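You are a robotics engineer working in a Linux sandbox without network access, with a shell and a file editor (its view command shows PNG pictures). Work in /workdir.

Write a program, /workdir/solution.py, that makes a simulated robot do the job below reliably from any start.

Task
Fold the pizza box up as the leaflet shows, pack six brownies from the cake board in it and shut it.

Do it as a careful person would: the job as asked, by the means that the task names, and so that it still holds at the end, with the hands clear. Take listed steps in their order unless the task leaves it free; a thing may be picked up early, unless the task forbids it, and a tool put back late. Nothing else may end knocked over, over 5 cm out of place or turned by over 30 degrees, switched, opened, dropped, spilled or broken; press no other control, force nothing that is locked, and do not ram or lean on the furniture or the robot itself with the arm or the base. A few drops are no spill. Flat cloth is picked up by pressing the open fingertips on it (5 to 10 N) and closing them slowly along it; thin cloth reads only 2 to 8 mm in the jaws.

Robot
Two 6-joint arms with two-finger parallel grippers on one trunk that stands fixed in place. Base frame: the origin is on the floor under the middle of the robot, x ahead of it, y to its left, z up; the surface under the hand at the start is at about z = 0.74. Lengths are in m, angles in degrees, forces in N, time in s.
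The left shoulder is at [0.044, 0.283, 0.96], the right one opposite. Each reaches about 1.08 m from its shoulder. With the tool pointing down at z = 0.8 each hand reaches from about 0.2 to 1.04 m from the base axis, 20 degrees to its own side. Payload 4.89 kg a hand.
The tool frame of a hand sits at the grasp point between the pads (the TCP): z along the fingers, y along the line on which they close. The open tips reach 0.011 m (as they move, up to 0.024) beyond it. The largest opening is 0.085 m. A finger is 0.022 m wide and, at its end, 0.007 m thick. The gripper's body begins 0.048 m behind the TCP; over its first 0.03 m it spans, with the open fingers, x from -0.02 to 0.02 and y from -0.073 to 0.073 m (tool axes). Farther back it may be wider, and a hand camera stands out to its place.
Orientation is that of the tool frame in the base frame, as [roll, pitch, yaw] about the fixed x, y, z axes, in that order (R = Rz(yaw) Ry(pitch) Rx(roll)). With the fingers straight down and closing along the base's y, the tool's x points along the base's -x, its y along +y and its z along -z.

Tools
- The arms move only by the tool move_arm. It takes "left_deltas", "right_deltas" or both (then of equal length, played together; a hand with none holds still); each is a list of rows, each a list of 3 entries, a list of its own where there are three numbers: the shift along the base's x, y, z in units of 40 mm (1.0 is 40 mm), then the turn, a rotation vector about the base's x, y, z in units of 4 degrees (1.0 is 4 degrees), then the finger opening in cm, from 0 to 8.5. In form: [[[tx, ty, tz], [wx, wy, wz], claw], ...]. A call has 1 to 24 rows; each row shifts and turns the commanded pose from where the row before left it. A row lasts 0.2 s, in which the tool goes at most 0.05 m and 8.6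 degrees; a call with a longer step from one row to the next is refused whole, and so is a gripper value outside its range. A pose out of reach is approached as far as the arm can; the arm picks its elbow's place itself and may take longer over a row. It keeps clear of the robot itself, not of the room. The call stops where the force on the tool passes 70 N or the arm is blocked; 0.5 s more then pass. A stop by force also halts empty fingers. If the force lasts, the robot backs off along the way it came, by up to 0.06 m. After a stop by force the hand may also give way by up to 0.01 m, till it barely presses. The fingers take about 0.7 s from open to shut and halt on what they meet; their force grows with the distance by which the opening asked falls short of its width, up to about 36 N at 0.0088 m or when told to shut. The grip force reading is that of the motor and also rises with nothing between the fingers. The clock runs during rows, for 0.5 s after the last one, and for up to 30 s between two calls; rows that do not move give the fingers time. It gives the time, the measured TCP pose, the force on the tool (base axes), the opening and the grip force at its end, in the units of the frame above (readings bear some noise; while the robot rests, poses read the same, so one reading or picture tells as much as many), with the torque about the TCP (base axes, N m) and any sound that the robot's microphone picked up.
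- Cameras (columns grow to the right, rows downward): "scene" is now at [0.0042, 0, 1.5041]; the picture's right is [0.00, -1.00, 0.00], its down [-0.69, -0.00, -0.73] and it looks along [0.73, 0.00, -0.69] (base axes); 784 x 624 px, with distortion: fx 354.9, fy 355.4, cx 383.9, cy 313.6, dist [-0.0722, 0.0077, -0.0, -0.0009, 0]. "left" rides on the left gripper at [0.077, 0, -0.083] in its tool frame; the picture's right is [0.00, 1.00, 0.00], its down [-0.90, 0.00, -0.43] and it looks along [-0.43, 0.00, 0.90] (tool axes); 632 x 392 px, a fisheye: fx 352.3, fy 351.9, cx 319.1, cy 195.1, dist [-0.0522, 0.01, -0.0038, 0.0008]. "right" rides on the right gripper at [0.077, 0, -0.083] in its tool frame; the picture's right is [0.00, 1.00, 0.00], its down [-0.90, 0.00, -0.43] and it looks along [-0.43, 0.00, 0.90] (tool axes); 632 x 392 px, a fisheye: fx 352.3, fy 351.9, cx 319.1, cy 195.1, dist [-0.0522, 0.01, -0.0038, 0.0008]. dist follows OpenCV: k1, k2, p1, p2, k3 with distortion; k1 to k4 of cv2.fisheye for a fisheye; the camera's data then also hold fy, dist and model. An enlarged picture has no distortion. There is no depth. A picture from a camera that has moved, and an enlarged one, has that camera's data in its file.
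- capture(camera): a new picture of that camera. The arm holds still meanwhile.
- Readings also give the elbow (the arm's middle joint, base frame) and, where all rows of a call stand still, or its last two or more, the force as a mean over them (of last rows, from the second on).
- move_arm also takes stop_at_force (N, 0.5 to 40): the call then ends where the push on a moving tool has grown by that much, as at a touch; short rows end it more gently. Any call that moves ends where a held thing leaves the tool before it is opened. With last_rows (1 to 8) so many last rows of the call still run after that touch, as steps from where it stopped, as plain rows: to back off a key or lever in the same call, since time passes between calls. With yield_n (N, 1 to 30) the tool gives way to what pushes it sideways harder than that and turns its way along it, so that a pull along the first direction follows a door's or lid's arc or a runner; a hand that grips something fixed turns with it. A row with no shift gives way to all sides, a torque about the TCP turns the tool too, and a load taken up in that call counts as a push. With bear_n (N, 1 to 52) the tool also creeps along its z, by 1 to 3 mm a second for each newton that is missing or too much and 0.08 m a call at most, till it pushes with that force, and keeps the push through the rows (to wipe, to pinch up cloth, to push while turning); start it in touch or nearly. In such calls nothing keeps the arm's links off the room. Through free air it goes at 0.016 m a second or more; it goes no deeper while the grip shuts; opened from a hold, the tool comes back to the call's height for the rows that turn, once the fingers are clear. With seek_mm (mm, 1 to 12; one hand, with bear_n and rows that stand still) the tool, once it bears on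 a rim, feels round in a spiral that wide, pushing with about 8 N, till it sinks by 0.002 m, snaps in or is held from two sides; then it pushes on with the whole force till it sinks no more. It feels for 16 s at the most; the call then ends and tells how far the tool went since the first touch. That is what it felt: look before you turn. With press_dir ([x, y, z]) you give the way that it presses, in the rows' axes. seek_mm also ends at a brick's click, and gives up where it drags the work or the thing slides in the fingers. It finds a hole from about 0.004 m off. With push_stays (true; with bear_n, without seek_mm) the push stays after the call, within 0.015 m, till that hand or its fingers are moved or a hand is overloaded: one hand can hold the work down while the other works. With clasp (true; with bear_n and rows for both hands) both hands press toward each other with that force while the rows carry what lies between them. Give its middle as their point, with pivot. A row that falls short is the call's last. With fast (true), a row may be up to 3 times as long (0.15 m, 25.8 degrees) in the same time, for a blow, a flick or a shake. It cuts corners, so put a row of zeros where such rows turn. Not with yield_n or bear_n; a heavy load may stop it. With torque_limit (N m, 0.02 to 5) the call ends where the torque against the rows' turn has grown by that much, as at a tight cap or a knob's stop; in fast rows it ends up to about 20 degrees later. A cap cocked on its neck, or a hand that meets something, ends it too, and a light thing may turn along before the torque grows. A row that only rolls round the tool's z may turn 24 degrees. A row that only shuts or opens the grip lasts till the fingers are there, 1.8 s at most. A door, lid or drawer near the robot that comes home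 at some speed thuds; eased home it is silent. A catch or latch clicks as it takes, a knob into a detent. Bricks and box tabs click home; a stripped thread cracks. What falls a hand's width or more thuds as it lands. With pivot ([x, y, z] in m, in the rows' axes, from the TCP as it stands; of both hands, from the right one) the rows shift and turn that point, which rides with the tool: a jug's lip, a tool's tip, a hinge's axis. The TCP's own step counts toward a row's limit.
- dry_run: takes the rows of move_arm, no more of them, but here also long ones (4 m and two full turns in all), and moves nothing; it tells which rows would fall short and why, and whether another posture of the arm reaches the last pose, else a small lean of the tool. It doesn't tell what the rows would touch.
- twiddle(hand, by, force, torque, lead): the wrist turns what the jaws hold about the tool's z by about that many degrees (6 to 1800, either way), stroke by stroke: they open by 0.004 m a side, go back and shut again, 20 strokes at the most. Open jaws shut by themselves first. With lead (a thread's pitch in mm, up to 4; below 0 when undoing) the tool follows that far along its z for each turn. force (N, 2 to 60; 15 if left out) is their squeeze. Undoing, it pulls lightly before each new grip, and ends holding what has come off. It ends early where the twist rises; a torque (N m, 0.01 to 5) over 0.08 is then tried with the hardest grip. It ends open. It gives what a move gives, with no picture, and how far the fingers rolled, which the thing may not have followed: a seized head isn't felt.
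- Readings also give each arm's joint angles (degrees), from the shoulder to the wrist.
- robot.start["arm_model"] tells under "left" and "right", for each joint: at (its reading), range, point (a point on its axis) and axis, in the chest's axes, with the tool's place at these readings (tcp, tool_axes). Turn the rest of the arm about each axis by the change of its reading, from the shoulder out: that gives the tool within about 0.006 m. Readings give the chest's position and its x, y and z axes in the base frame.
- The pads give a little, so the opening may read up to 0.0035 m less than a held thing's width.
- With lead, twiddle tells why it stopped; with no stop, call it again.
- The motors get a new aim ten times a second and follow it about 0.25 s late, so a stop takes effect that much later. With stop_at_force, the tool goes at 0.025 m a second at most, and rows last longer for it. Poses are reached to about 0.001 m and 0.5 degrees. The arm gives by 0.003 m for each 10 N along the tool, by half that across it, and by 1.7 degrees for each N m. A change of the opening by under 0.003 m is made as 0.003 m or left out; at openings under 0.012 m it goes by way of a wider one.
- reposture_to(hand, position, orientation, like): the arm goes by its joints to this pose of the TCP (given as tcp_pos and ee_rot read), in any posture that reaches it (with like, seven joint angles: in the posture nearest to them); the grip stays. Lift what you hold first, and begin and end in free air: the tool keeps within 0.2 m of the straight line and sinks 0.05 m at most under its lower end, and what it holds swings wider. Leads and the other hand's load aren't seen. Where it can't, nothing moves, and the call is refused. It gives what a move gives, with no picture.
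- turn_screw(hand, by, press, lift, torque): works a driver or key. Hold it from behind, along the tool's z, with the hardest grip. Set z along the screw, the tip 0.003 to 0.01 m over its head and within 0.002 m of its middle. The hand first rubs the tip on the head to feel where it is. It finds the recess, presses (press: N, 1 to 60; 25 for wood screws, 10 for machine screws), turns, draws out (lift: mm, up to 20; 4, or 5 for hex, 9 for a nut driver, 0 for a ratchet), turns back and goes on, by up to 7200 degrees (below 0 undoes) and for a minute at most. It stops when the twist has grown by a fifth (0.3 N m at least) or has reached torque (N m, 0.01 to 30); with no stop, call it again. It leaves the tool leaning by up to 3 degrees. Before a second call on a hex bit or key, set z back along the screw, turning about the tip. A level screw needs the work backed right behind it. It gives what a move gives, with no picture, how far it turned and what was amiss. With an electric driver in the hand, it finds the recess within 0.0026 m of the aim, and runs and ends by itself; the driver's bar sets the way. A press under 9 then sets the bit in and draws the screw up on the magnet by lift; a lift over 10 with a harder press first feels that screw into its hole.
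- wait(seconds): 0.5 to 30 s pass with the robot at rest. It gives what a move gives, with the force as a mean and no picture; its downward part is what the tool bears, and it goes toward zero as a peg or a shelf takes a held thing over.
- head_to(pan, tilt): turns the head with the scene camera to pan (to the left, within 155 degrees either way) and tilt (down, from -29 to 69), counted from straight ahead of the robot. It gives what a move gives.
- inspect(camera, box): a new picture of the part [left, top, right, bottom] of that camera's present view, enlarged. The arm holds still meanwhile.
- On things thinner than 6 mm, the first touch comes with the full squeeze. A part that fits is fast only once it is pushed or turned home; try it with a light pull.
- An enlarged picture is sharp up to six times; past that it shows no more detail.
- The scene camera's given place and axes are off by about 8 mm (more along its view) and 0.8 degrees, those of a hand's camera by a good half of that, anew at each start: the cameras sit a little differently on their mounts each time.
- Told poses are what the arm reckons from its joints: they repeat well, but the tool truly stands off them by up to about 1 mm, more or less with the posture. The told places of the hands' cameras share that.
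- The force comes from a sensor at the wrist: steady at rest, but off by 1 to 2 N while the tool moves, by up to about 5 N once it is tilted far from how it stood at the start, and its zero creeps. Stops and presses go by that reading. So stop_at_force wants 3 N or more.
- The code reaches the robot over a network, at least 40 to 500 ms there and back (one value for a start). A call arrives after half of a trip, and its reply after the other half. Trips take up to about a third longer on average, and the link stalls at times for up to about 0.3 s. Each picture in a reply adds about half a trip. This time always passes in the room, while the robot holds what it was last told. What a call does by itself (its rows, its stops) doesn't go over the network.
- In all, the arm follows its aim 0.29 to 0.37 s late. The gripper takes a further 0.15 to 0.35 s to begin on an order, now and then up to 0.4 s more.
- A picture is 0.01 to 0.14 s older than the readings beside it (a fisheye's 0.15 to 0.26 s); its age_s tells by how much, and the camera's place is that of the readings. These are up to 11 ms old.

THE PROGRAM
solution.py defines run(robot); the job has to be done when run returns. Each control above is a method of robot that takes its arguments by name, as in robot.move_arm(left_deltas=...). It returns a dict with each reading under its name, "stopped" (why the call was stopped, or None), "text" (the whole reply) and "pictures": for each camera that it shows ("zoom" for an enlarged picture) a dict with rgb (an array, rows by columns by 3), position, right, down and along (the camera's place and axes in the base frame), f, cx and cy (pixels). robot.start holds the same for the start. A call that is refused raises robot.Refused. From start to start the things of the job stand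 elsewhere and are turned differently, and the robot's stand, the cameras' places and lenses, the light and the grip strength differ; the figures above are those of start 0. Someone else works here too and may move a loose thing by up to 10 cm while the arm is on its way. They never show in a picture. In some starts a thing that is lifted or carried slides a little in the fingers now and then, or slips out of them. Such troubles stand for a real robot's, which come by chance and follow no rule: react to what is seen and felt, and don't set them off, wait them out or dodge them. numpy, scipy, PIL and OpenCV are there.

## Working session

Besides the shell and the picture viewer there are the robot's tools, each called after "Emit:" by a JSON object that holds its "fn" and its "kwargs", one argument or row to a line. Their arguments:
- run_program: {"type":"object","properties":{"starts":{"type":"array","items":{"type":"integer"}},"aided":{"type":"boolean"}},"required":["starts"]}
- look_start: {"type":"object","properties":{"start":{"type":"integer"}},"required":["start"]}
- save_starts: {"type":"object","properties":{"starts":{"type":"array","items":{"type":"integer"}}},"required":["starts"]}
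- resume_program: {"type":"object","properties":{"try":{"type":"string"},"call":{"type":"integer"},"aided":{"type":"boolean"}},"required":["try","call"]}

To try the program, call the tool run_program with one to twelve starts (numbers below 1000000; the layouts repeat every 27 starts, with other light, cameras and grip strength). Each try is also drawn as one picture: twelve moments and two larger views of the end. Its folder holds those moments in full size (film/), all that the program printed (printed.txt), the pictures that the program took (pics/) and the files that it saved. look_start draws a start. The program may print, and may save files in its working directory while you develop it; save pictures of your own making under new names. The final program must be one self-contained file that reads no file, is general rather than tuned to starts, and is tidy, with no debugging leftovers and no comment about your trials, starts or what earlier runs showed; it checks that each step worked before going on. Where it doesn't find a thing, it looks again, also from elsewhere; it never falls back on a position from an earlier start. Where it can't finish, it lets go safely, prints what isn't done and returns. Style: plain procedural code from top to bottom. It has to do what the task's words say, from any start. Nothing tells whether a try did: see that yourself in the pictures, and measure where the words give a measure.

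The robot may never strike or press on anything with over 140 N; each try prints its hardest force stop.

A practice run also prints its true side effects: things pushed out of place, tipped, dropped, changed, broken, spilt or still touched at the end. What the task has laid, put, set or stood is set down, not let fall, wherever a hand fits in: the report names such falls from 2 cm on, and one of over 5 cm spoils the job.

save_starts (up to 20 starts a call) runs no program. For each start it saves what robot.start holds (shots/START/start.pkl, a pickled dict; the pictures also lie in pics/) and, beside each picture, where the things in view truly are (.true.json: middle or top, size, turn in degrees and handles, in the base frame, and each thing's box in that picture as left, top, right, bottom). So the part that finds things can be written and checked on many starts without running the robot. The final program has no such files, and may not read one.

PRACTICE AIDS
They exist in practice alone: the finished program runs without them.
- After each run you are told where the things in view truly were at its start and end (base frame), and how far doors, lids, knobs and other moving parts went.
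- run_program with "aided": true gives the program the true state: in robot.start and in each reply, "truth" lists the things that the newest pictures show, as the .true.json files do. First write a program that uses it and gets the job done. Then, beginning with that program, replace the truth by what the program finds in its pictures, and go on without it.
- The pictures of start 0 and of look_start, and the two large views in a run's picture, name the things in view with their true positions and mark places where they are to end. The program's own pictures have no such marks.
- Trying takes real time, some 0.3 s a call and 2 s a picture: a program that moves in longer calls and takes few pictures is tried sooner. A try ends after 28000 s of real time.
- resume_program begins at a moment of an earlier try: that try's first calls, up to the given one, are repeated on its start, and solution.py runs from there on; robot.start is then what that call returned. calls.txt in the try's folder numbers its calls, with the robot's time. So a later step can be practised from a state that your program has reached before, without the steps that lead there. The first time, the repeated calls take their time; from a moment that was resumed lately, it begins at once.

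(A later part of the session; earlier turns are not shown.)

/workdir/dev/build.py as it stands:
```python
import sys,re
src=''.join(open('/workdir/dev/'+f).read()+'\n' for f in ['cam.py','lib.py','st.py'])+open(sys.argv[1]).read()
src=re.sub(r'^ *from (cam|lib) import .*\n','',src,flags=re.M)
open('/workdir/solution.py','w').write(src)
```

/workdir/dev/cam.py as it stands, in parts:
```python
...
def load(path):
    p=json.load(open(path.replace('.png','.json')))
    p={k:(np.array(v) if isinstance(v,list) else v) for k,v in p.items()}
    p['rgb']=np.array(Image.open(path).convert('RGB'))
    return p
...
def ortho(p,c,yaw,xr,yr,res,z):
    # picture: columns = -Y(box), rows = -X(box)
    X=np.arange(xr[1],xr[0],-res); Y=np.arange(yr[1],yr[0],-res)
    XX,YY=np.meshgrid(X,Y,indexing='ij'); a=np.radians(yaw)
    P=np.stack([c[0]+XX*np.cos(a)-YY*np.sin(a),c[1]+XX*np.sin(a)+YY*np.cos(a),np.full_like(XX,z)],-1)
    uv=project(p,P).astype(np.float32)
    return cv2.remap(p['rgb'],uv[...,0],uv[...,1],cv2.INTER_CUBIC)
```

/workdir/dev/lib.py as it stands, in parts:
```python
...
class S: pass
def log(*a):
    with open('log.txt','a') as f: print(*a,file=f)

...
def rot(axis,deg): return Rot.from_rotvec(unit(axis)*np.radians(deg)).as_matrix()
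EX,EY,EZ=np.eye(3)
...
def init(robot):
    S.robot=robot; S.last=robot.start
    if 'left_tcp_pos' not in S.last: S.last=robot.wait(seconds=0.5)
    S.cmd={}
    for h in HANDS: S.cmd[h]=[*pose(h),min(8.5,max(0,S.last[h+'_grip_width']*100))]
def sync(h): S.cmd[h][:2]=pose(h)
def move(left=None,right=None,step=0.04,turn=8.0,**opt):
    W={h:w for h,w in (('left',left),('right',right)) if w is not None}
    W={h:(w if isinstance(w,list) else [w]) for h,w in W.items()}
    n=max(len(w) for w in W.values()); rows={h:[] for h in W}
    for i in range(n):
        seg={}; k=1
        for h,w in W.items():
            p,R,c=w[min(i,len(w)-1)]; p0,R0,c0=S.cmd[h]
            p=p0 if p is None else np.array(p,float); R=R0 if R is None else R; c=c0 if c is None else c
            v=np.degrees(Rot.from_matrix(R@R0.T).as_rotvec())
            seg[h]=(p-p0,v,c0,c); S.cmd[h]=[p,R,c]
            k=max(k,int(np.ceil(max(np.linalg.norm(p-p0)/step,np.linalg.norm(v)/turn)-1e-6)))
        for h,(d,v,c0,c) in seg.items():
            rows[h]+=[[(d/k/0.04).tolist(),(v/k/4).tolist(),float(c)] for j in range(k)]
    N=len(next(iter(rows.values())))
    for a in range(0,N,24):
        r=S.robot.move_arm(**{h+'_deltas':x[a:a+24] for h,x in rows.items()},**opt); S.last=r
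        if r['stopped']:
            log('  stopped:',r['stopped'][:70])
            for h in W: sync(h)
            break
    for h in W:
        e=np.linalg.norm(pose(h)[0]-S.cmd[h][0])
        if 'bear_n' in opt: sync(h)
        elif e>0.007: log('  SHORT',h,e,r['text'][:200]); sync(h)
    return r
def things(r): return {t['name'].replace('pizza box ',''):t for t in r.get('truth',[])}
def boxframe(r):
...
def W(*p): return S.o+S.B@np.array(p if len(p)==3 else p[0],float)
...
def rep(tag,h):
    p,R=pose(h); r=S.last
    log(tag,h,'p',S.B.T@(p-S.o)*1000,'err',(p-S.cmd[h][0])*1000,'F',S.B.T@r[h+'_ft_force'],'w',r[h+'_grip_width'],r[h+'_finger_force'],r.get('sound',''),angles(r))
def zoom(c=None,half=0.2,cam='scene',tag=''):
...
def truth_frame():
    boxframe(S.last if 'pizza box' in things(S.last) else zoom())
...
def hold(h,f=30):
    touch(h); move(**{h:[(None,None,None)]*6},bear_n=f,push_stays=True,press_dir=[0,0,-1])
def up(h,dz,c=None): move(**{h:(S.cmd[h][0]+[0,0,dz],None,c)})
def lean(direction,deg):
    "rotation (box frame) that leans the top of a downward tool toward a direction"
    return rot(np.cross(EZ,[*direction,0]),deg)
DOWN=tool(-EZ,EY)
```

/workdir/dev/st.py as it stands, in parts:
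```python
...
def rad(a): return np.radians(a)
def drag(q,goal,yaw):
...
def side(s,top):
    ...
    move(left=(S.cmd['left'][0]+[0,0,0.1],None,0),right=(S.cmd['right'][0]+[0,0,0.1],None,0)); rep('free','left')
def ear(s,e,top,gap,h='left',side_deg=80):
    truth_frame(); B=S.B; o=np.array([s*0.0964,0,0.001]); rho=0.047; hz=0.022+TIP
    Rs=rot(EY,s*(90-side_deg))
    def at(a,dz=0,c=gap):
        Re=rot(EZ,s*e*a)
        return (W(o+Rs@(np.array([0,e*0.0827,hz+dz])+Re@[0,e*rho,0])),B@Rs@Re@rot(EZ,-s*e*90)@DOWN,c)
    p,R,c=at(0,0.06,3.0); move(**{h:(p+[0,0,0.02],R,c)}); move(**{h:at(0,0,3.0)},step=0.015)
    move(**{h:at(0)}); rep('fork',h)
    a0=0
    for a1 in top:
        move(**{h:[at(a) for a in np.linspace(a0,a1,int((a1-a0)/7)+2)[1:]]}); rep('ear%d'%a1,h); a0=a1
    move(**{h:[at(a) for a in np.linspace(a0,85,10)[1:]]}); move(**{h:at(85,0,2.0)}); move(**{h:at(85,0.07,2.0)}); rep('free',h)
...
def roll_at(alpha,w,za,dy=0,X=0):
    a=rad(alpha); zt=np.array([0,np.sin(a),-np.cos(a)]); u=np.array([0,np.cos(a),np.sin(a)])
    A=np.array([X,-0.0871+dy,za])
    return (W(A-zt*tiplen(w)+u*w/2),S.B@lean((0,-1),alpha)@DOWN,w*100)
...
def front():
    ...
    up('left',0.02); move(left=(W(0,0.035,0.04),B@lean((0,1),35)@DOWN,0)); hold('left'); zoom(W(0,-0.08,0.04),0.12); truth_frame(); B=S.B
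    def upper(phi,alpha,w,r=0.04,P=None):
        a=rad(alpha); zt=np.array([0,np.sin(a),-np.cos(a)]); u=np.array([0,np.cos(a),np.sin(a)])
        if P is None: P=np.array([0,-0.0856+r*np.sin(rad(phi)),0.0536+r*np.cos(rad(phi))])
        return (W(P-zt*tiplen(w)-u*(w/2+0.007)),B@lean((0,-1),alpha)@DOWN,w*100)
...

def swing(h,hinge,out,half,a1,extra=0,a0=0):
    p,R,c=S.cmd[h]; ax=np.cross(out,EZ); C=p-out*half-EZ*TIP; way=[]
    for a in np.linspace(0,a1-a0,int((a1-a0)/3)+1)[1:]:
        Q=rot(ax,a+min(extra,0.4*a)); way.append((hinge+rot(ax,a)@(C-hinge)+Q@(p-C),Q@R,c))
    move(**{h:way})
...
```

View /workdir/o.jpg

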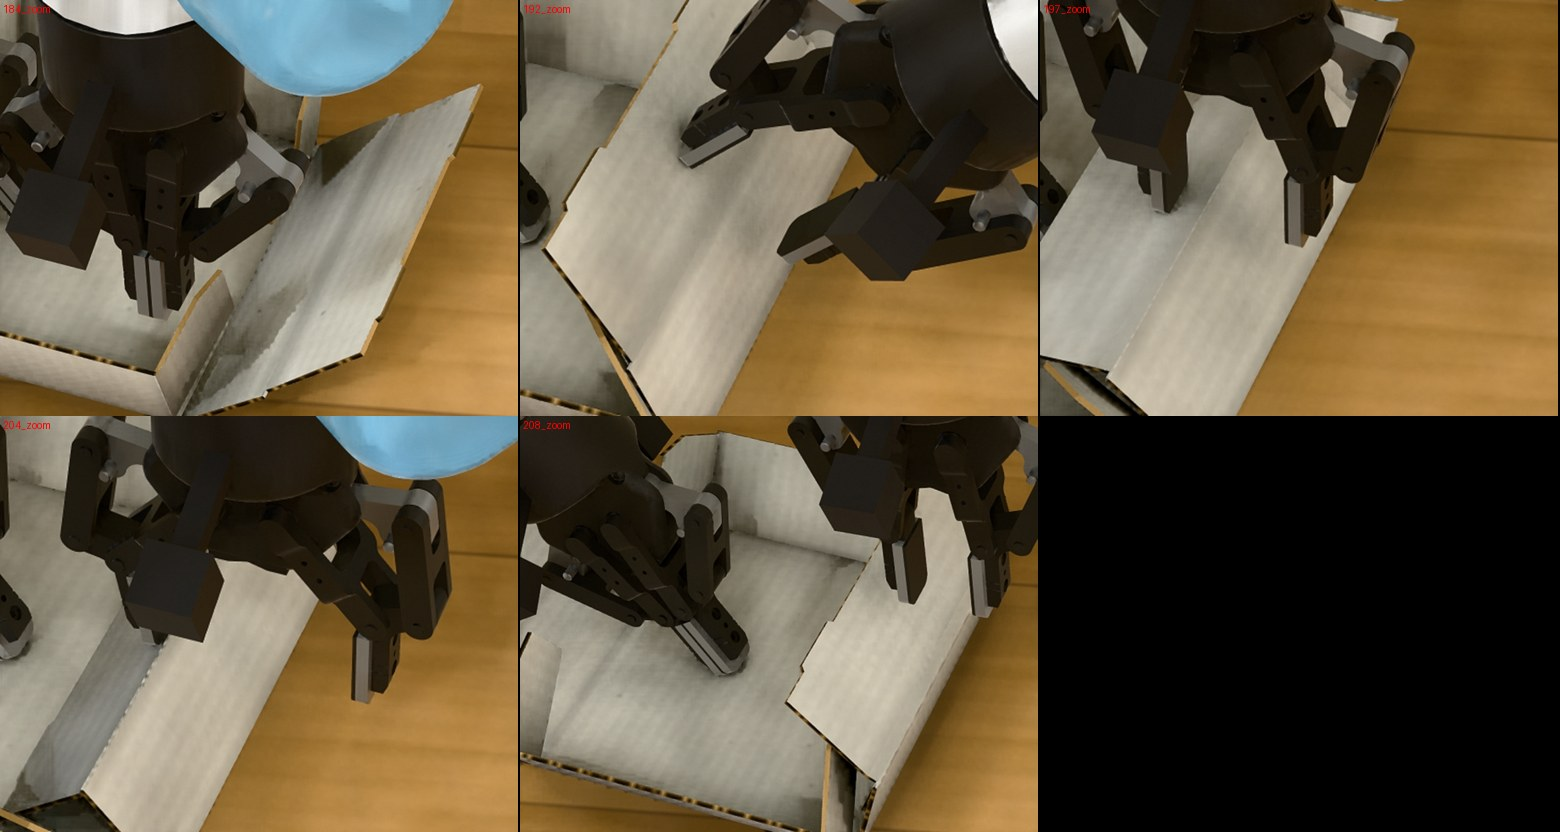

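```bash
cd /workdir; python3 - <<'E'
import sys,pickle; sys.path.insert(0,'dev')
from cam import *
ims=[]
for s in range(27):
    T={};br={}
    for c in ('scene','left','right'):
        t=json.load(open(f'shots/{s}/pics/000_{c}.true.json')); t=t if isinstance(t,list) else t.get('things',t)
        for x in t:
            T.setdefault(x['name'],x)
            if x['name']=='brownie': br[tuple(x['centre'][:2])]=x['yaw']
    b=T.get('pizza box'); k=np.mean(list(br),0).round(3)
    p=load(f'shots/{s}/pics/000_scene.png')
    im=ortho(p,(0,0),0,(0.45,1.15),(-0.45,0.8),0.004,0.74)
    im=np.ascontiguousarray(im); cv2.putText(im,str(s),(3,14),0,0.5,(255,0,0),2)
    for x in (0.6,0.7): cv2.line(im,(0,int((1.15-x)/0.004)),(20,int((1.15-x)/0.004)),(0,0,255))
    ims.append(im)
    print(s,b and (b['centre'][:2],b['yaw']),k,len(br),T.get('cake board',{}).get('yaw'))
ims+= [ims[0]*0]*3
Image.fromarray(np.vstack([np.hstack(ims[i*5:i*5+5]) for i in range(6)])).save('o.jpg',quality=90)
E
```

```text
0 ([0.789, 0.133], -18.0) [ 0.79  -0.234] 6 None
1 ([0.798, 0.13], 15.0) [ 0.722 -0.222] 6 -100.0
2 ([0.821, 0.238], 27.0) [ 0.806 -0.098] 6 None
3 ([0.75, 0.19], 8.0) [ 0.691 -0.09 ] 6 -94.0
4 ([0.784, 0.187], 7.0) [ 0.775 -0.136] 6 None
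5 ([0.81, 0.323], 11.0) [ 0.722 -0.045] 6 -91.0
6 ([0.77, 0.167], -30.0) [ 0.724 -0.171] 6 -90.0
7 ([0.785, 0.186], -14.0) [ 0.704 -0.141] 6 None
8 ([0.667, 0.219], -3.0) [ 0.72  -0.095] 6 None
9 ([0.837, 0.196], -13.0) [ 0.72 -0.1 ] 6 -90.0
10 ([0.83, 0.274], -21.0) [ 0.742 -0.026] 6 None
11 ([0.865, 0.185], 24.0) [ 0.856 -0.172] 6 -78.0
12 ([0.699, 0.172], -23.0) [ 0.693 -0.144] 6 -90.0
13 ([0.805, 0.135], 18.0) [ 0.813 -0.178] 6 -85.0
14 ([0.772, 0.221], 9.0) [ 0.765 -0.109] 6 -89.0
15 ([0.767, 0.212], -4.0) [ 0.741 -0.093] 6 None
16 ([0.794, 0.219], -14.0) [ 0.801 -0.075] 6 -98.0
17 ([0.728, 0.15], -46.0) [ 0.755 -0.163] 6 None
18 ([0.729, 0.154], -11.0) [ 0.753 -0.125] 6 None
19 ([0.793, 0.179], 5.0) [ 0.733 -0.172] 6 None
20 ([0.763, 0.224], 30.0) [ 0.758 -0.079] 6 None
21 ([0.819, 0.272], 29.0) [ 0.708 -0.045] 6 None
22 ([0.731, 0.206], -11.0) [ 0.726 -0.105] 6 -91.0
23 ([0.834, 0.172], 20.0) [ 0.77 -0.2 ] 6 None
24 ([0.811, 0.152], -6.0) [ 0.772 -0.18 ] 6 None
25 ([0.786, 0.216], -21.0) [ 0.705 -0.128] 6 -88.0
26 ([0.799, 0.249], 10.0) [ 0.7   -0.086] 6 None
```

View /workdir/o.jpg

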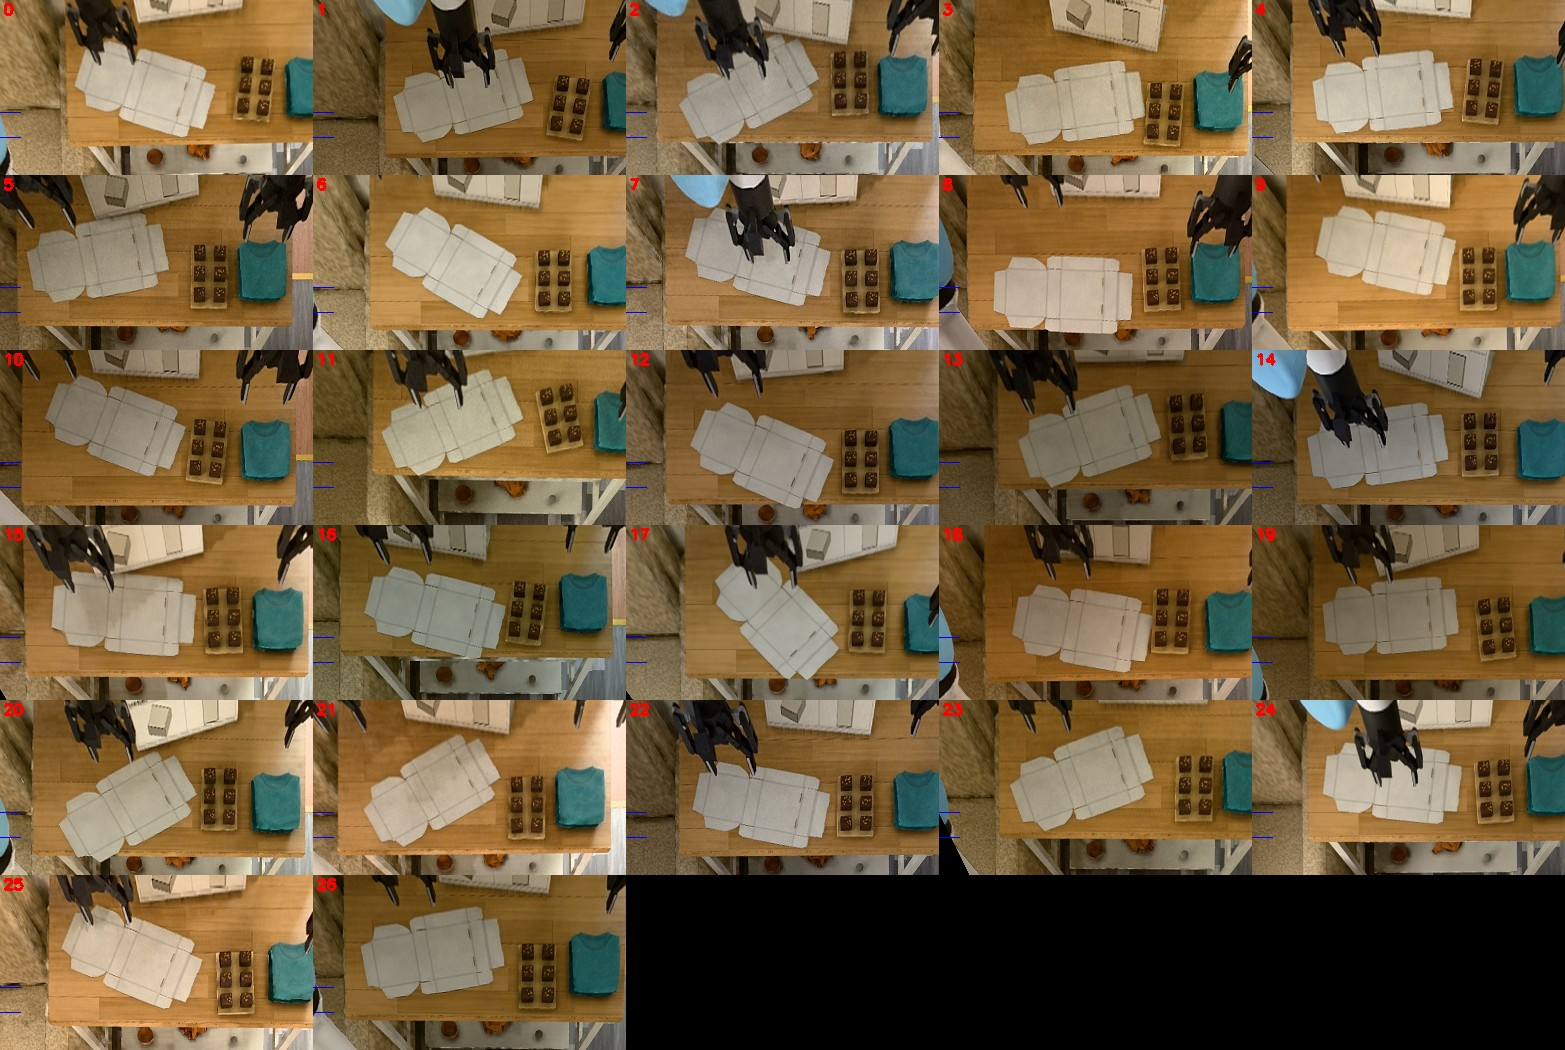

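```bash
cd /workdir; grep -n "" runs/022_start6/calls.txt | sed -n 136,150p; python3 - <<'E'
s=open('dev/lib.py').read()
s=s.replace("elif e>0.007: log('  SHORT',h,e,r['text'][:200]); sync(h)","elif e>0.004 and np.linalg.norm(r[h+'_ft_force'])<4: log('  SHORT',h,round(e,4)); sync(h)")
open('dev/lib.py','w').write(s)
s=open('dev/st.py').read()
a=s.index("    def upper(phi"); b=s.index("def swing")
s=s[:a]+'''def roll():
    h='right'; zoom(W(0,-0.08,0.04),0.12); truth_frame(); B=S.B
    def grip(fw,bend,c,back=0,psi=None):
        d=lambda a: np.array([0,-np.cos(rad(a)),np.sin(rad(a))])
        P=np.array([-0.03,-0.0856,0.001])+0.0526*d(fw)+0.0057*d(fw+0.6*bend)+0.03*d(fw+bend)
        Q=rot(EX,90-(psi or fw+bend))@rot(EY,-20)
        return (W(P+Q@EZ*(TIP+back)),B@Q@DOWN,c)
    move(**{h:[(W(-0.12,-0.2,0.15),None,4),grip(39,0,4,0.05)]}); move(**{h:grip(39,0,4)},step=0.015); move(**{h:grip(39,0,0)}); rep('grip',h)
    for fw,bend in ((39,30),(35,60),(25,85),(15,105)):
        move(**{h:grip(fw,bend,0)},turn=5,step=0.005); rep('bend',h)
    zoom(W(0,-0.08,0.04),0.1)
    move(**{h:grip(30,52,0)},turn=5,step=0.005); rep('back',h); move(**{h:grip(30,52,3)}); move(**{h:grip(30,52,3,0.05)}); rep('free',h)
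    zoom(W(0,-0.08,0.04),0.1); truth_frame()
    p=roll_at(60,0.046,0.08,-0.11); move(**{h:p}); move(**{h:roll_at(60,0.046,0.028,-0.095)})
    for dy,z in ((-0.06,0.028),(-0.03,0.028),(-0.015,0.03),(0,0.033)):
        move(**{h:roll_at(60,0.046,z,dy)},step=0.005); rep('dy%.3f'%dy,h)
    zoom(W(0,-0.08,0.04),0.1)
    for al in (45,30,15,0):
        move(**{h:roll_at(al,0.046,0.033)},step=0.005,turn=4); rep('al%d'%al,h)
    zoom(W(0,-0.08,0.04),0.1)
    for w,z in ((0.035,0.025),(0.025,0.02),(0.015,0.018),(0.008,0.018)):
        move(**{h:roll_at(0,w,z)},step=0.002); rep('w%.3f'%w,h)
        if np.linalg.norm(S.last[h+'_ft_force'])>20: break
    else: move(**{h:[(None,None,0)]*3}); rep('shut',h)
    zoom(W(0,-0.08,0.04),0.1)
    move(**{h:[(None,None,3)]*3}); rep('open',h); up(h,0.1); rep('up',h)
'''
open('dev/st.py','w').write(s)
E
cat > dev/e4.py <<'E'
def run(robot):
    init(robot); zoom(np.array([0.74,0.19,0.76])); truth_frame(); roll(); zoom(W(0,0,0.03),0.13)
E
python3 dev/build.py dev/e4.py
```

```text
136:136 262.1 s move_arm
137:137 263.3 s move_arm
138:138 264.5 s move_arm
139:139 266.7 s move_arm
140:140 270.9 s move_arm
141:141 275.7 s move_arm
142:142 277.1 s move_arm
143:143 278.3 s move_arm
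144:144 279.9 s move_arm
145:145 282.9 s move_arm
146:146 285.1 s move_arm
147:147 285.4 s inspect
148:148 288.8 s move_arm
149:149 291.9 s move_arm
150:150 293.9 s move_arm
```

Emit:
{"fn": "resume_program", "kwargs": {
  "try": "022_start6",
  "call": 146,
  "aided": true
}}

```text
start 6: the program ran to its end; ended at 354 s after 36 calls; force stops 0; side effects: bake box is still touched; picture: runs/023_start6/film.png
truly, at the start (base frame, m): pizza box middle [0.77, 0.167, 0.741], turned -30.0 degrees; brownie middle [0.804, -0.132, 0.76], turned -87.0 degrees; pizza box inside top [0.77, 0.168, 0.742], turned -30.0 degrees; brownie middle [0.644, -0.132, 0.76], turned -86.0 degrees; brownie middle [0.724, -0.21, 0.76], turned -91.0 degrees; brownie middle [0.804, -0.21, 0.76], turned -90.0 degrees; brownie middle [0.724, -0.132, 0.76], turned -90.0 degrees; brownie middle [0.644, -0.21, 0.76], turned -92.0 degrees; folded teal t-shirt middle [0.735, -0.399, 0.771], turned -89.0 degrees; folded teal t-shirt middle [0.745, -0.395, 0.75], turned -91.0 degrees; pizza box left side middle [0.663, 0.228, 0.741], turned to 0.0 degrees (shut 90.0, open 0.0); pizza box left back ear middle [0.719, 0.324, 0.741], turned to 0.0 degrees (shut 90.0, open 0.0); pizza box left front ear middle [0.608, 0.13, 0.741], turned to -0.0 degrees (shut 90.0, open 0.0); pizza box back wall middle [0.825, 0.264, 0.741], turned to -0.0 degrees (shut 90.0, open 0.0); cake board middle [0.724, -0.171, 0.745], turned -90.0 degrees; pizza box front wall middle [0.714, 0.07, 0.741], turned to -0.0 degrees (shut 90.0, open 0.0)
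truly, at the end (base frame, m): pizza box middle [0.749, 0.192, 0.741], turned -14.0 degrees; brownie middle [0.804, -0.132, 0.76], turned -87.0 degrees; pizza box inside top [0.749, 0.194, 0.742], turned -14.0 degrees; brownie middle [0.644, -0.132, 0.76], turned -86.0 degrees; brownie middle [0.724, -0.21, 0.76], turned -91.0 degrees; brownie middle [0.804, -0.21, 0.76], turned -90.0 degrees; brownie middle [0.724, -0.132, 0.76], turned -90.0 degrees; brownie middle [0.644, -0.21, 0.76], turned -92.0 degrees; pizza box inner wall middle [0.722, 0.081, 0.814], turned to 46.4 degrees (shut 90.0, open 0.0); pizza box back wall middle [0.776, 0.301, 0.741], turned to 0.0 degrees (shut 90.0, open 0.0); pizza box right back ear middle [0.844, 0.257, 0.775], turned to 84.4 degrees (shut 90.0, open 0.0); pizza box left back ear middle [0.695, 0.294, 0.775], turned to 83.1 degrees (shut 90.0, open 0.0); pizza box wall top middle [0.721, 0.078, 0.786], turned to 1.4 degrees (shut 90.0, open 0.0); pizza box right side middle [0.85, 0.167, 0.766], turned to 72.6 degrees (shut 90.0, open 0.0); pizza box left side middle [0.648, 0.217, 0.766], turned to 72.0 degrees (shut 90.0, open 0.0); pizza box front wall middle [0.725, 0.094, 0.763], turned to 54.0 degrees (shut 90.0, open 0.0)
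truly, parts that move: pizza box left side turns from 90 (shut) to 0 (open) degrees: 0 at the start, 0 to 72 on the way, 72 at the end; pizza box left back ear turns from 90 (shut) to 0 (open) degrees: 0 at the start, 0 to 83.1 on the way, 83.1 at the end; pizza box left front ear turns from 90 (shut) to 0 (open) degrees: -0 at the start, -0 to 116.5 on the way, 92.9 at the end; pizza box back wall turns from 90 (shut) to 0 (open) degrees: -0 at the start, -0 to -0 on the way, 0 at the end; pizza box front wall turns from 90 (shut) to 0 (open) degrees: -0 at the start, -0 to 97.3 on the way, 54 at the end; pizza box inner wall turns from 90 (shut) to 0 (open) degrees: 0 at the start, 0 to 89.2 on the way, 46.4 at the end; pizza box wall top turns from 90 (shut) to 0 (open) degrees: -0 at the start, -0 to 14.1 on the way, 1.4 at the end; pizza box right front ear turns from 90 (shut) to 0 (open) degrees: 82.4 at the start, 82.4 to 116.3 on the way, 92.6 at the end
```

```bash
cd /workdir; X="lbe|rbe" ./l zoom 3: 520
```

```text
/workdir/runs/023_start6 5
box [747.  191.7 740. ] -13.226829610393938
box [747.  191.7 740. ] -13.226829610393938
grip right p [ -37.8 -172.2   70.6]  F [ 1.9 -1.   0.2] w 0.0024 15.0  {iw: 0.3, wt: 0.6, fw: 38.0, lfe: 82.5, rs: 71.7, box: ([1.0, 0.0, 1.0], -14.0, 0)}
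bend right p [ -37.1 -148.2   89.1]  F [4.8 1.3 0.6] w 0.0027 14.6  {iw: 14.3, wt: 12.8, fw: 40.4, lfe: 82.5, rs: 71.7, box: ([1.0, 0.0, 1.0], -13.0, 0)}
bend right p [ -37.1 -125.5   91.5]  F [ 3.3 -0.1  2.8] w 0.0027 14.2  {iw: 41.7, wt: 14.1, lfe: 82.5, fw: 38.4, rs: 71.7, box: ([1.0, 0.0, 1.0], -14.0, 0)}
bend right p [ -37.4 -116.8   80.9]  F [ 1.6 -1.   3.1] w 0.0027 14.8  {iw: 67.3, wt: 13.4, lfe: 82.5, fw: 29.1, rs: 71.7, box: ([1.0, 0.0, 1.0], -14.0, 0)}
bend right p [ -37.1 -112.3   68. ]  F [-0.8 -3.2  3.5] w 0.0024 14.8  {iw: 88.9, lfe: 82.5, wt: 11.9, fw: 19.6, rs: 71.7, box: ([1.0, 0.0, 1.0], -14.0, 0)}
back right p [ -37.6 -141.5   84.7]  F [ 3.4 -0.5  0.6] w 0.0024 14.9  {iw: 48.7, wt: 2.0, lfe: 82.5, fw: 31.2, rs: 71.7, box: ([1.0, 0.0, 1.0], -14.0, 0)}
free right p [ -55.5 -148.3  131.2]  F [-0.1  0.4 -0.2] w 0.03 0.1  {iw: 45.7, rs: 71.7, ls: 71.1, lfe: 82.5, wt: 1.4, box: ([1.0, 0.0, 1.0], -14.0, 0)}
box [748.3 191.9 740. ] -13.97728759834407
dy-0.060 right p [   0.  -152.9   58.1]  F [ 2.7 -1.8  0.9] w 0.046 0.0  {wt: 1.7, iw: 50.1, fw: 48.2, lfe: 82.5, rfe: 82.4, box: ([1.0, 0.0, 1.0], -14.0, 0)}
dy-0.030 right p [   0.2 -123.2   59.2]  F [ 1.6 -2.   2.3] w 0.0464 1.2  {wt: 5.1, iw: 67.2, fw: 66.8, lfe: 82.5, rfe: 82.4, box: ([1.0, 0.0, 1.0], -14.0, 0)}
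dy-0.015 right p [   0.  -108.1   60.4]  F [ 1.9 -2.2  0. ] w 0.046 0.1  {wt: 5.4, iw: 63.9, fw: 79.6, lfe: 85.6, rfe: 85.7, box: ([1.0, 0.0, 1.0], -14.0, 0)}
dy0.000 right p [ -0.2 -93.3  63.7]  F [ 2.5 -3.4  0.9] w 0.0464 0.7  {wt: 4.4, iw: 58.2, fw: 88.4, lfe: 96.8, rfe: 96.4, box: ([1.0, 0.0, 1.0], -14.0, 0)}
al45 right p [  0.4 -85.2  65.6]  F [ 1.8 -1.1  3.5] w 0.0467 1.9  {wt: 4.6, iw: 62.6, fw: 95.8, lfe: 110.4, rfe: 109.9, box: ([1.0, 0.0, 1.0], -14.0, 0)}
al30 right p [  0.  -77.5  70.3]  F [-1.  -3.3 14.2] w 0.05 5.2  {wt: 9.4, iw: 62.8, fw: 97.3, lfe: 116.5, rfe: 116.3, box: ([1.0, 0.0, 1.0], -14.0, 0)}
al15 right p [  0.3 -70.3  63.5]  F [ 1.4 -0.4  8.7] w 0.0545 4.9  {iw: 74.6, wt: 6.0, fw: 89.6, lfe: 107.0, rfe: 106.8, box: ([1.0, 0.0, 1.0], -14.0, 0)}
al0 right p [  0.4 -64.4  56.9]  F [ 0.2 -0.7  6.2] w 0.0552 3.1  {iw: 75.1, wt: 6.0, fw: 91.3, lfe: 109.9, rfe: 109.7, box: ([1.0, 0.0, 1.0], -14.0, 0)}
  stopped: stopped in row 4 (right hand): the held thing left the tool; the comma
w0.035 right p [  0.4 -67.8  55.1]  F [-1.6  1.5  3.9] w 0.0564 1.5  {iw: 76.5, wt: 6.4, fw: 87.8, lfe: 105.1, rfe: 104.9, box: ([1.0, 0.0, 1.0], -14.0, 0)}
w0.025 right p [  0.3 -74.3  43. ]  F [0.5 0.9 5.9] w 0.0732 1.3  {wt: 6.5, fw: 87.4, iw: 77.3, lfe: 104.8, rfe: 104.6, box: ([1.0, 0.0, 1.0], -14.0, 0)}
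w0.015 right p [  0.  -77.9  43.7]  F [0.8 3.3 8.6] w 0.0732 1.7  {wt: 6.5, fw: 84.1, iw: 79.1, lfe: 100.3, rfe: 100.1, box: ([1.0, 0.0, 1.0], -14.0, 0)}
w0.008 right p [ -0.2 -81.3  44.7]  F [1.4 3.6 9.5] w 0.0736 1.8  {wt: 6.5, fw: 80.9, iw: 80.8, lfe: 95.9, rfe: 95.7, box: ([1.0, 0.0, 1.0], -14.0, 0)}
shut right p [  0.  -82.5  43.2]  F [1.7 2.  6.9] w 0.0732 1.3  {fw: 79.6, wt: 7.1, iw: 83.1, lfe: 95.2, rfe: 95.0, box: ([1.0, 0.0, 1.0], -14.0, 0)}
open right p [ -0.  -83.   47.6]  F [-0.4  0.6  4.8] w 0.0684 2.2  {wt: 7.5, iw: 83.9, fw: 77.6, lfe: 92.9, rfe: 92.6, box: ([1.0, 0.0, 1.0], -14.0, 0)}
up right p [  0.1 -83.  138.4]  F [-0.1 -0.4 -0.6] w 0.0304 0.1  {iw: 46.4, wt: 1.4, rs: 72.6, ls: 72.0, fw: 54.0, box: ([1.0, 0.0, 1.0], -14.0, 0)}
```

View /workdir/o.jpg

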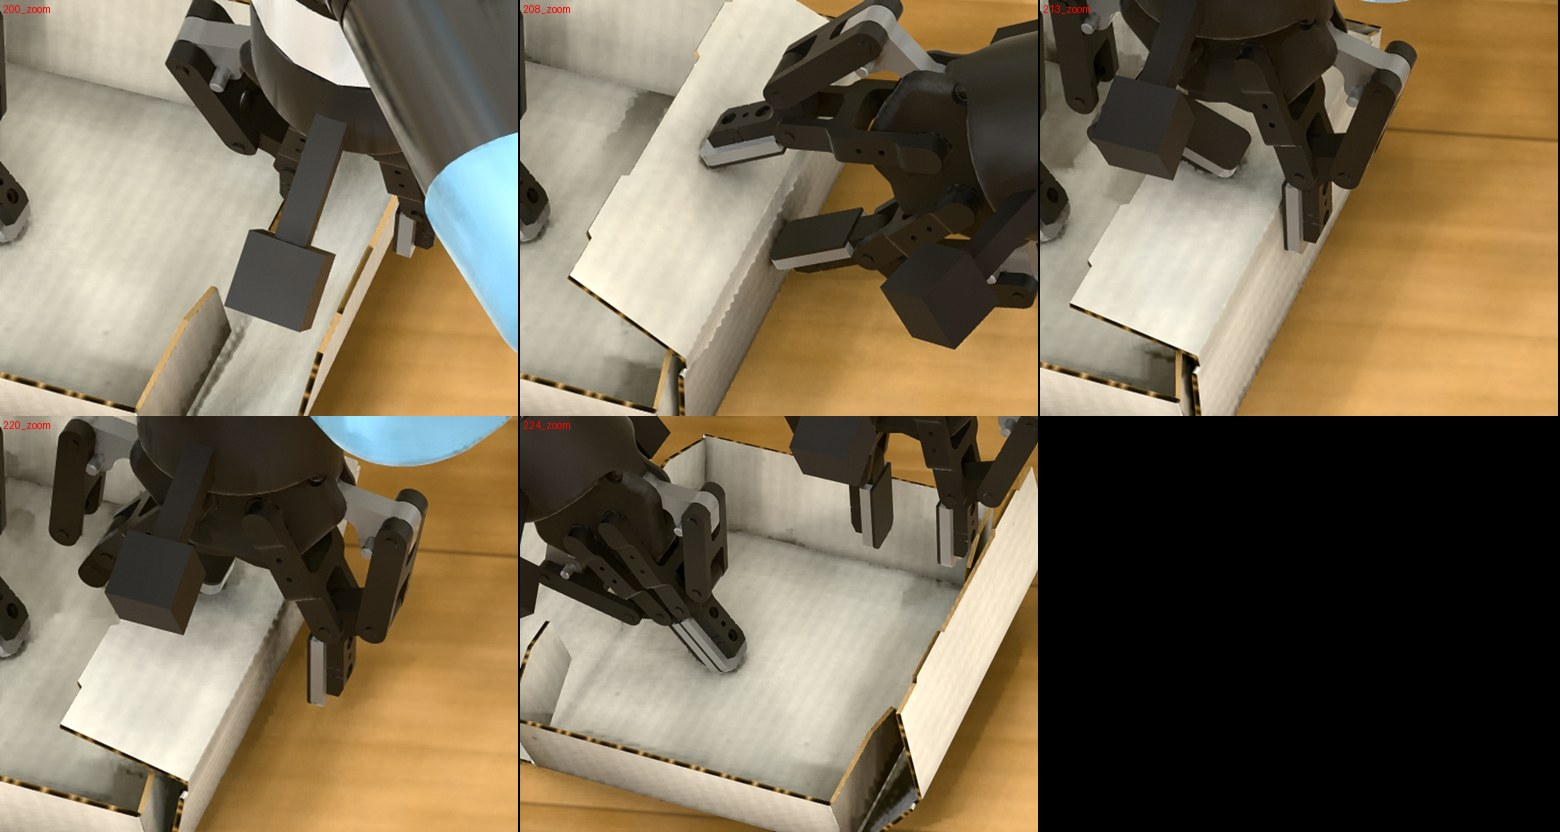

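```bash
cd /workdir
grep -h -E "^(over|back|free|90)" runs/01[123]*/log.txt | tr -d "'" | sed -E "s,err \[[^]]*\],,; s,box:.*,," | head -50
```

```text
over105 left p [-99.   40.4  60.4]  F [-0.6 -0.5 -0.2] w 0.0 16.2  {
back left p [-151.4   40.    59.8]  F [ 0.3 -0.4 -0.2] w 0.0 16.4  {
over120 left p [-88.3  40.1  60.1]  F [-0.7 -0.3  0. ] w 0.0 16.3  {
back left p [-151.4   39.9   60.2]  F [-0.  -0.2  0. ] w 0.0 16.0  {
over130 left p [-79.7  40.3  60.6]  F [-0.6 -0.6 -0.1] w 0.0 15.9  {
back left p [-152.9   40.6   60.4]  F [ 0.3 -0.2  0.5] w 0.0 15.7  {
over140 left p [-66.9  41.5  60.2]  F [-0.6 -0.1 -0.3] w 0.0 16.9  {
back left p [-152.1   41.9   60.4]  F [ 0.  -0.5  0.1] w 0.0 16.2  {
free left p [-152.1   42.   159.2]  F [-0.3 -0.7 -0.4] w 0.0 15.6  {
over130 left p [78.5 37.5 59.4]  F [ 0.3 -0.2  0.2] w 0.0 15.9  {rs: 44.2, 
back left p [150.5  38.2  59.2]  F [-0.4 -0.3  0.2] w 0.0 16.2  {rs: 38.1, 
free left p [151.2  38.  159.4]  F [-0.1 -0.4 -0.4] w 0.0 16.3  {rs: 38.1, 
90 left p [-108.9   39.7   67. ]  F [-0.9 -0.2 -0.4] w 0.0 16.3  {ls: 3.4, 
over130 left p [-81.3  39.7  58.1]  F [-0.5 -0.5  0.2] w 0.0 16.1  {ls: 3.4, 
over150 left p [-71.5  40.   47.1]  F [-0.6 -0.  -0.3] w 0.0 16.1  {ls: 3.4, 
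over160 left p [-68.5  39.8  40.5]  F [-0.4 -0.3  0.2] w 0.0 16.1  {ls: 3.4, 
over165 left p [-67.1  40.4  36.9]  F [-0.4 -0.5  0.1] w 0.0 16.7  {ls: 3.4, 
over170 left p [-66.3  39.6  33.6]  F [-0.6 -0.2  0.5] w 0.0 16.1  {ls: 3.4, 
back left p [-126.6   40.2   63.2]  F [ 0.6 -0.5  0.2] w 0.0 16.1  {ls: 3.4, 
free left p [-126.1   39.8  162.1]  F [-0.5 -0.6 -0.3] w 0.0 16.2  {ls: 3.4, 
90 left p [108.5  40.6  67. ]  F [ 0.1 -0.3  0.2] w 0.0 16.0  {rs: 5.8, ls: 3.4, 
over150 left p [71.2 40.3 47.3]  F [ 0.3 -0.3  0. ] w 0.0 16.3  {rs: 5.8, ls: 3.4, 
over170 left p [66.2 40.  33.1]  F [-0.3 -0.5  0.4] w 0.0 15.9  {rs: 5.8, ls: 3.4, 
back left p [125.4  40.4  62.8]  F [-0.4 -0.2  0.2] w 0.0 16.0  {rs: 5.8, ls: 3.4, 
free left p [125.7  40.5 161.6]  F [-0.5  0.1 -0.5] w 0.0 15.8  {rs: 5.8, ls: 3.4, 
free left p [-54.8  63.4 124.1]  F [-0.3  0.1 -0.3] w 0.0 16.1  {ls: 3.4, rs: 5.8, 
free left p [ 53.3  63.5 124. ]  F [-0.3 -0.1 -0.6] w 0.0 15.7  {ls: 3.4, rs: 5.8, 
90 left p [-108.8   40.2   67.2]  F [-2.8  0.9  0.3] w 0.0 10.2  {ls: 86.8, 
over130 left p [-80.9  40.   59. ]  F [-1.9 -0.2  2.8] w 0.0 10.6  {ls: 126.7, 
over150 left p [-71.8  40.1  49.9]  F [-5.8 -0.1  8.2] w 0.0 10.0  {ls: 144.1, lbe: -15.0, lfe: -15.0, 
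over160 left p [-69.4  39.8  46. ]  F [-8.3 -0.2 13.5] w 0.0 10.2  {ls: 150.7, lbe: -34.1, lfe: -34.2, 
over165 left p [-66.7  40.   40.8]  F [-2.9 -0.9  8.5] w 0.0 10.0  {ls: 159.0, lbe: -66.5, lfe: -66.5, 
over170 left p [-65.8  39.9  38.7]  F [-5.6 -0.3 13.3] w 0.0 10.2  {ls: 161.9, lbe: -77.7, lfe: -76.7, 
back left p [-126.1   40.1   63.1]  F [ 0.1 -0.6  0.1] w 0.0 15.8  {ls: 89.1, lbe: -37.2, lfe: -37.0, 
free left p [-125.1   40.5  162. ]  F [-0.1 -0.6 -0.3] w 0.0 16.3  {ls: 89.1, lbe: -37.2, lfe: -37.0, 
90 left p [109.3  40.5  67. ]  F [2.6 1.2 0.3] w 0.0 10.1  {rs: 88.5, ls: 89.0, lfe: -36.9, 
over150 left p [73.3 40.1 50.5]  F [ 6.3 -1.4  7.8] w 0.0 10.3  {rs: 144.1, rbe: -14.9, ls: 89.0, rfe: -15.0, lfe: -36.9, 
over170 left p [68.5 40.3 42.4]  F [ 3.1 -1.4 17.1] w 0.0 10.2  {rs: 156.8, rbe: -55.7, ls: 89.0, rfe: -55.8, lfe: -36.9, 
back left p [125.3  40.   62.6]  F [-0.5 -0.3  0.3] w 0.0 16.4  {rs: 83.3, rbe: -35.0, ls: 89.0, lfe: -36.9, rfe: -35.0, 
free left p [126.6  40.5 162.1]  F [-0.3 -0.7 -0.3] w 0.0 16.2  {ls: 89.0, lfe: -36.9, rs: 83.3, rbe: -35.0, rfe: -35.0, 
free left p [-54.4  63.9 123.6]  F [-0.1 -0.3 -0.7] w 0.0 15.9  {fw: 0.5, ls: 89.4, rs: 83.1, lbe: -20.6, lfe: -36.8, rfe: -35.0, 
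free left p [ 54.   65.7 122.5]  F [-0.1 -0.   0. ] w 0.0 16.2  {fw: 0.5, ls: 89.0, rs: 83.4, rbe: -18.0, lfe: -36.8, rfe: -34.6, 
```

```bash
cd /workdir; cat dev/e2.py; python3 - <<'E'
s=open('dev/st.py').read()
s=s.replace("def ear(s,e,top,gap,h='left',side_deg=80):","def ear(s,e,top,gap,a0=0,h='left',side_deg=80):")
s=s.replace("p,R,c=at(0,0.06,3.0); move(**{h:(p+[0,0,0.02],R,c)}); move(**{h:at(0,0,3.0)},step=0.015)","p,R,c=at(a0,0.06,5.0); move(**{h:(p+[0,0,0.02],R,c)}); move(**{h:at(a0,0,5.0)},step=0.015)")
s=s.replace("move(**{h:at(0)}); rep('fork',h)\n    a0=0","move(**{h:at(a0)}); rep('fork',h)")
open('dev/st.py','w').write(s)
E
cat > dev/e6.py <<'E'
def run(robot):
    init(robot); truth_frame()
    drag((-0.08,0.112,0),(0.735,0.19),-10)
    side(-1,[150,160,168]); side(1,[150,158])
    zoom(); truth_frame()
    RH=S.B@lean((0,-1),40)@rot(EZ,90)@DOWN
    move(right=(W(-0.02,-0.19,0.12),RH,0)); move(right=(W(-0.02,-0.185,0.035),RH,0)); hold('right',10)
    zoom(W(-0.1,0.1,0.02),0.08); ear(-1,1,[158],0,-30)
    zoom(W(0.1,0.1,0.02),0.08); ear(1,1,[158],0,-15); 
    zoom(W(-0.1,-0.1,0.02),0.08); ear(-1,-1,[158],0,-30); 
    zoom(W(0.1,-0.1,0.02),0.08); ear(1,-1,[158],0,-15); 
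    move(right=(S.cmd['right'][0]+[0,-0.1,0.1],None,0),left=(W(0,0.3,0.25),S.B@DOWN,0)); zoom()
E
python3 dev/build.py dev/e6.py
```

```text
R0=0.0526; TIP=0.0242
def rad(a): return np.radians(a)
def drag(q,goal,yaw):
    q=np.array(q)
    R=S.B@DOWN
    move(left=(W(q)+[0,0,0.1],R,8.5)); move(left=(W(q)+[0,0,0.025],R,8.5))
    touch('left'); 
    B1=rot(EZ,yaw); p1=np.array([*goal,0])+B1@q
    move(left=[(None,None,None)]*3,bear_n=8)
    p1[2]=S.cmd['left'][0][2]
    move(left=(p1,B1@DOWN,None),step=0.008,turn=3,bear_n=8); rep('drag','left')
    up('left',0.1,0); truth_frame()
def push(h,d): return -np.dot(S.last[h+'_ft_force'],d)
def seat(h,hinge,out,r,half,f=10):
    p=hinge+out*(r+half+0.005)+EZ*TIP
    servo(h,p+EZ*0.005); zero=push(h,-out); servo(h,p-out*0.001)
    move(**{h:(p-out*0.008,None,None)},step=0.0012)
    for i in range(4):
        F=push(h,-out)-zero
        if abs(F-f)<2: break
        move(**{h:(S.cmd[h][0]-out*np.clip((f-F)/3500,-0.002,0.002),None,None)},step=0.001)
    rep('seated',h)
    return zero
def arc(h,out,r,a0,a1,ease=0,n=12):
    p=S.cmd[h][0]
    move(**{h:[(p+out*(r*(np.cos(rad(a))-np.cos(rad(a0)))+ease*(a-a0)/(a1-a0))+EZ*r*(np.sin(rad(a))-np.sin(rad(a0))),None,None) for a in np.linspace(a0,a1,n+1)[1:]]})
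def pry(h,hinge,out,r,half):
    for i in range(4):
        zero=seat(h,hinge,out,r,half)
        arc(h,out,r,0,27); rep('A',h); F=push(h,-out)-zero
        p=hinge+out*(r+half+0.006); p[2]=S.cmd[h][0][2]
        move(**{h:(p,None,None)},step=0.005); rep('rel',h)
        if F>2: break
    zero=seat(h,hinge,out,r,half)
    arc(h,out,r,8,60,0.002,16); rep('B',h)
def side(s,top):
    B=S.B
    RW=B@DOWN; RH=B@lean((-0.3*s-0.3,-1),35)@DOWN
    Y=0.04; z=TIP
    move(left=(W(s*0.165,Y,0.12),RW,0),right=(W(-0.01*s,-0.08,0.12),RH,0))
    move(left=(W(s*0.165,Y,0.035),RW,0),right=(W(-0.01*s,-0.05,0.035),RH,0))
    hold('right'); zoom(W(s*0.1,0,0),0.1); truth_frame()
    out=s*B[:,0]
    pry('left',W(s*0.0964,Y,0),out,R0,0.011)
    def ov(a,rho): return (W(s*(0.0964+0.011+rho*np.cos(rad(a))+0.001*np.sin(rad(a))),Y,z+0.001+rho*np.sin(rad(a))-0.001*np.cos(rad(a))),None,0)
    move(left=ov(90,0.042),step=0.004); rep('90','left')
    a0=90
    for a1 in top:
        move(left=[ov(a,0.042) for a in np.arange(a0,a1+1,5)[1:]]); rep('over%d'%a1,'left'); a0=a1
    move(left=[ov(a,0.042) for a in np.arange(a1,59,-15)[1:]]); rep('back','left')
    move(left=(S.cmd['left'][0]+[0,0,0.1],None,0),right=(S.cmd['right'][0]+[0,0,0.1],None,0)); rep('free','left')
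def ear(s,e,top,h='left'):
    # s: side (X sign), e: end (Y sign)
    truth_frame(); B=S.B; o=np.array([s*0.0964,e*0.0827,0]); rho=0.04; z=0.007+TIP
    def at(a):
        a=rad(a); d=np.array([-s*np.sin(a),e*np.cos(a),0]); n=np.array([s*np.cos(a),e*np.sin(a),0])
        off=0.001+0.011*abs(n[0])+0.007*abs(n[1])
        return (W(o+rho*d+off*n+[0,0,z]),None,0)
    p=W(s*0.135,e*0.122,z)
    move(**{h:(p+[0,0,0.07],B@DOWN,0)}); move(**{h:(p,None,0)})
    a0=-20
    for a1 in top:
        move(**{h:[at(a) for a in np.linspace(a0,a1,int((a1-a0)/8)+2)[1:]]}); rep('ear%d'%a1,h); a0=a1
    move(**{h:[at(a1-20),at(a1-40)]}); up(h,0.07); rep('free',h)
def run(robot):
    init(robot); boxframe(robot.start)
    drag((-0.08,0.112,0),(0.735,0.19),-10)
    side(-1,[145])
    zoom(); truth_frame()
    side(1,[145])
    zoom(); truth_frame()
    RH=S.B@lean((-0.3,-1),35)@DOWN
    move(right=(W(0,-0.04,0.12),RH,0)); move(right=(W(0,-0.04,0.035),RH,0)); hold('right')
    zoom(W(-0.1,0.1,0.02),0.08)
    ear(-1,1,[0,20,45,90,135,160,170])
    zoom(); ear(1,1,[90,170]); zoom()
```

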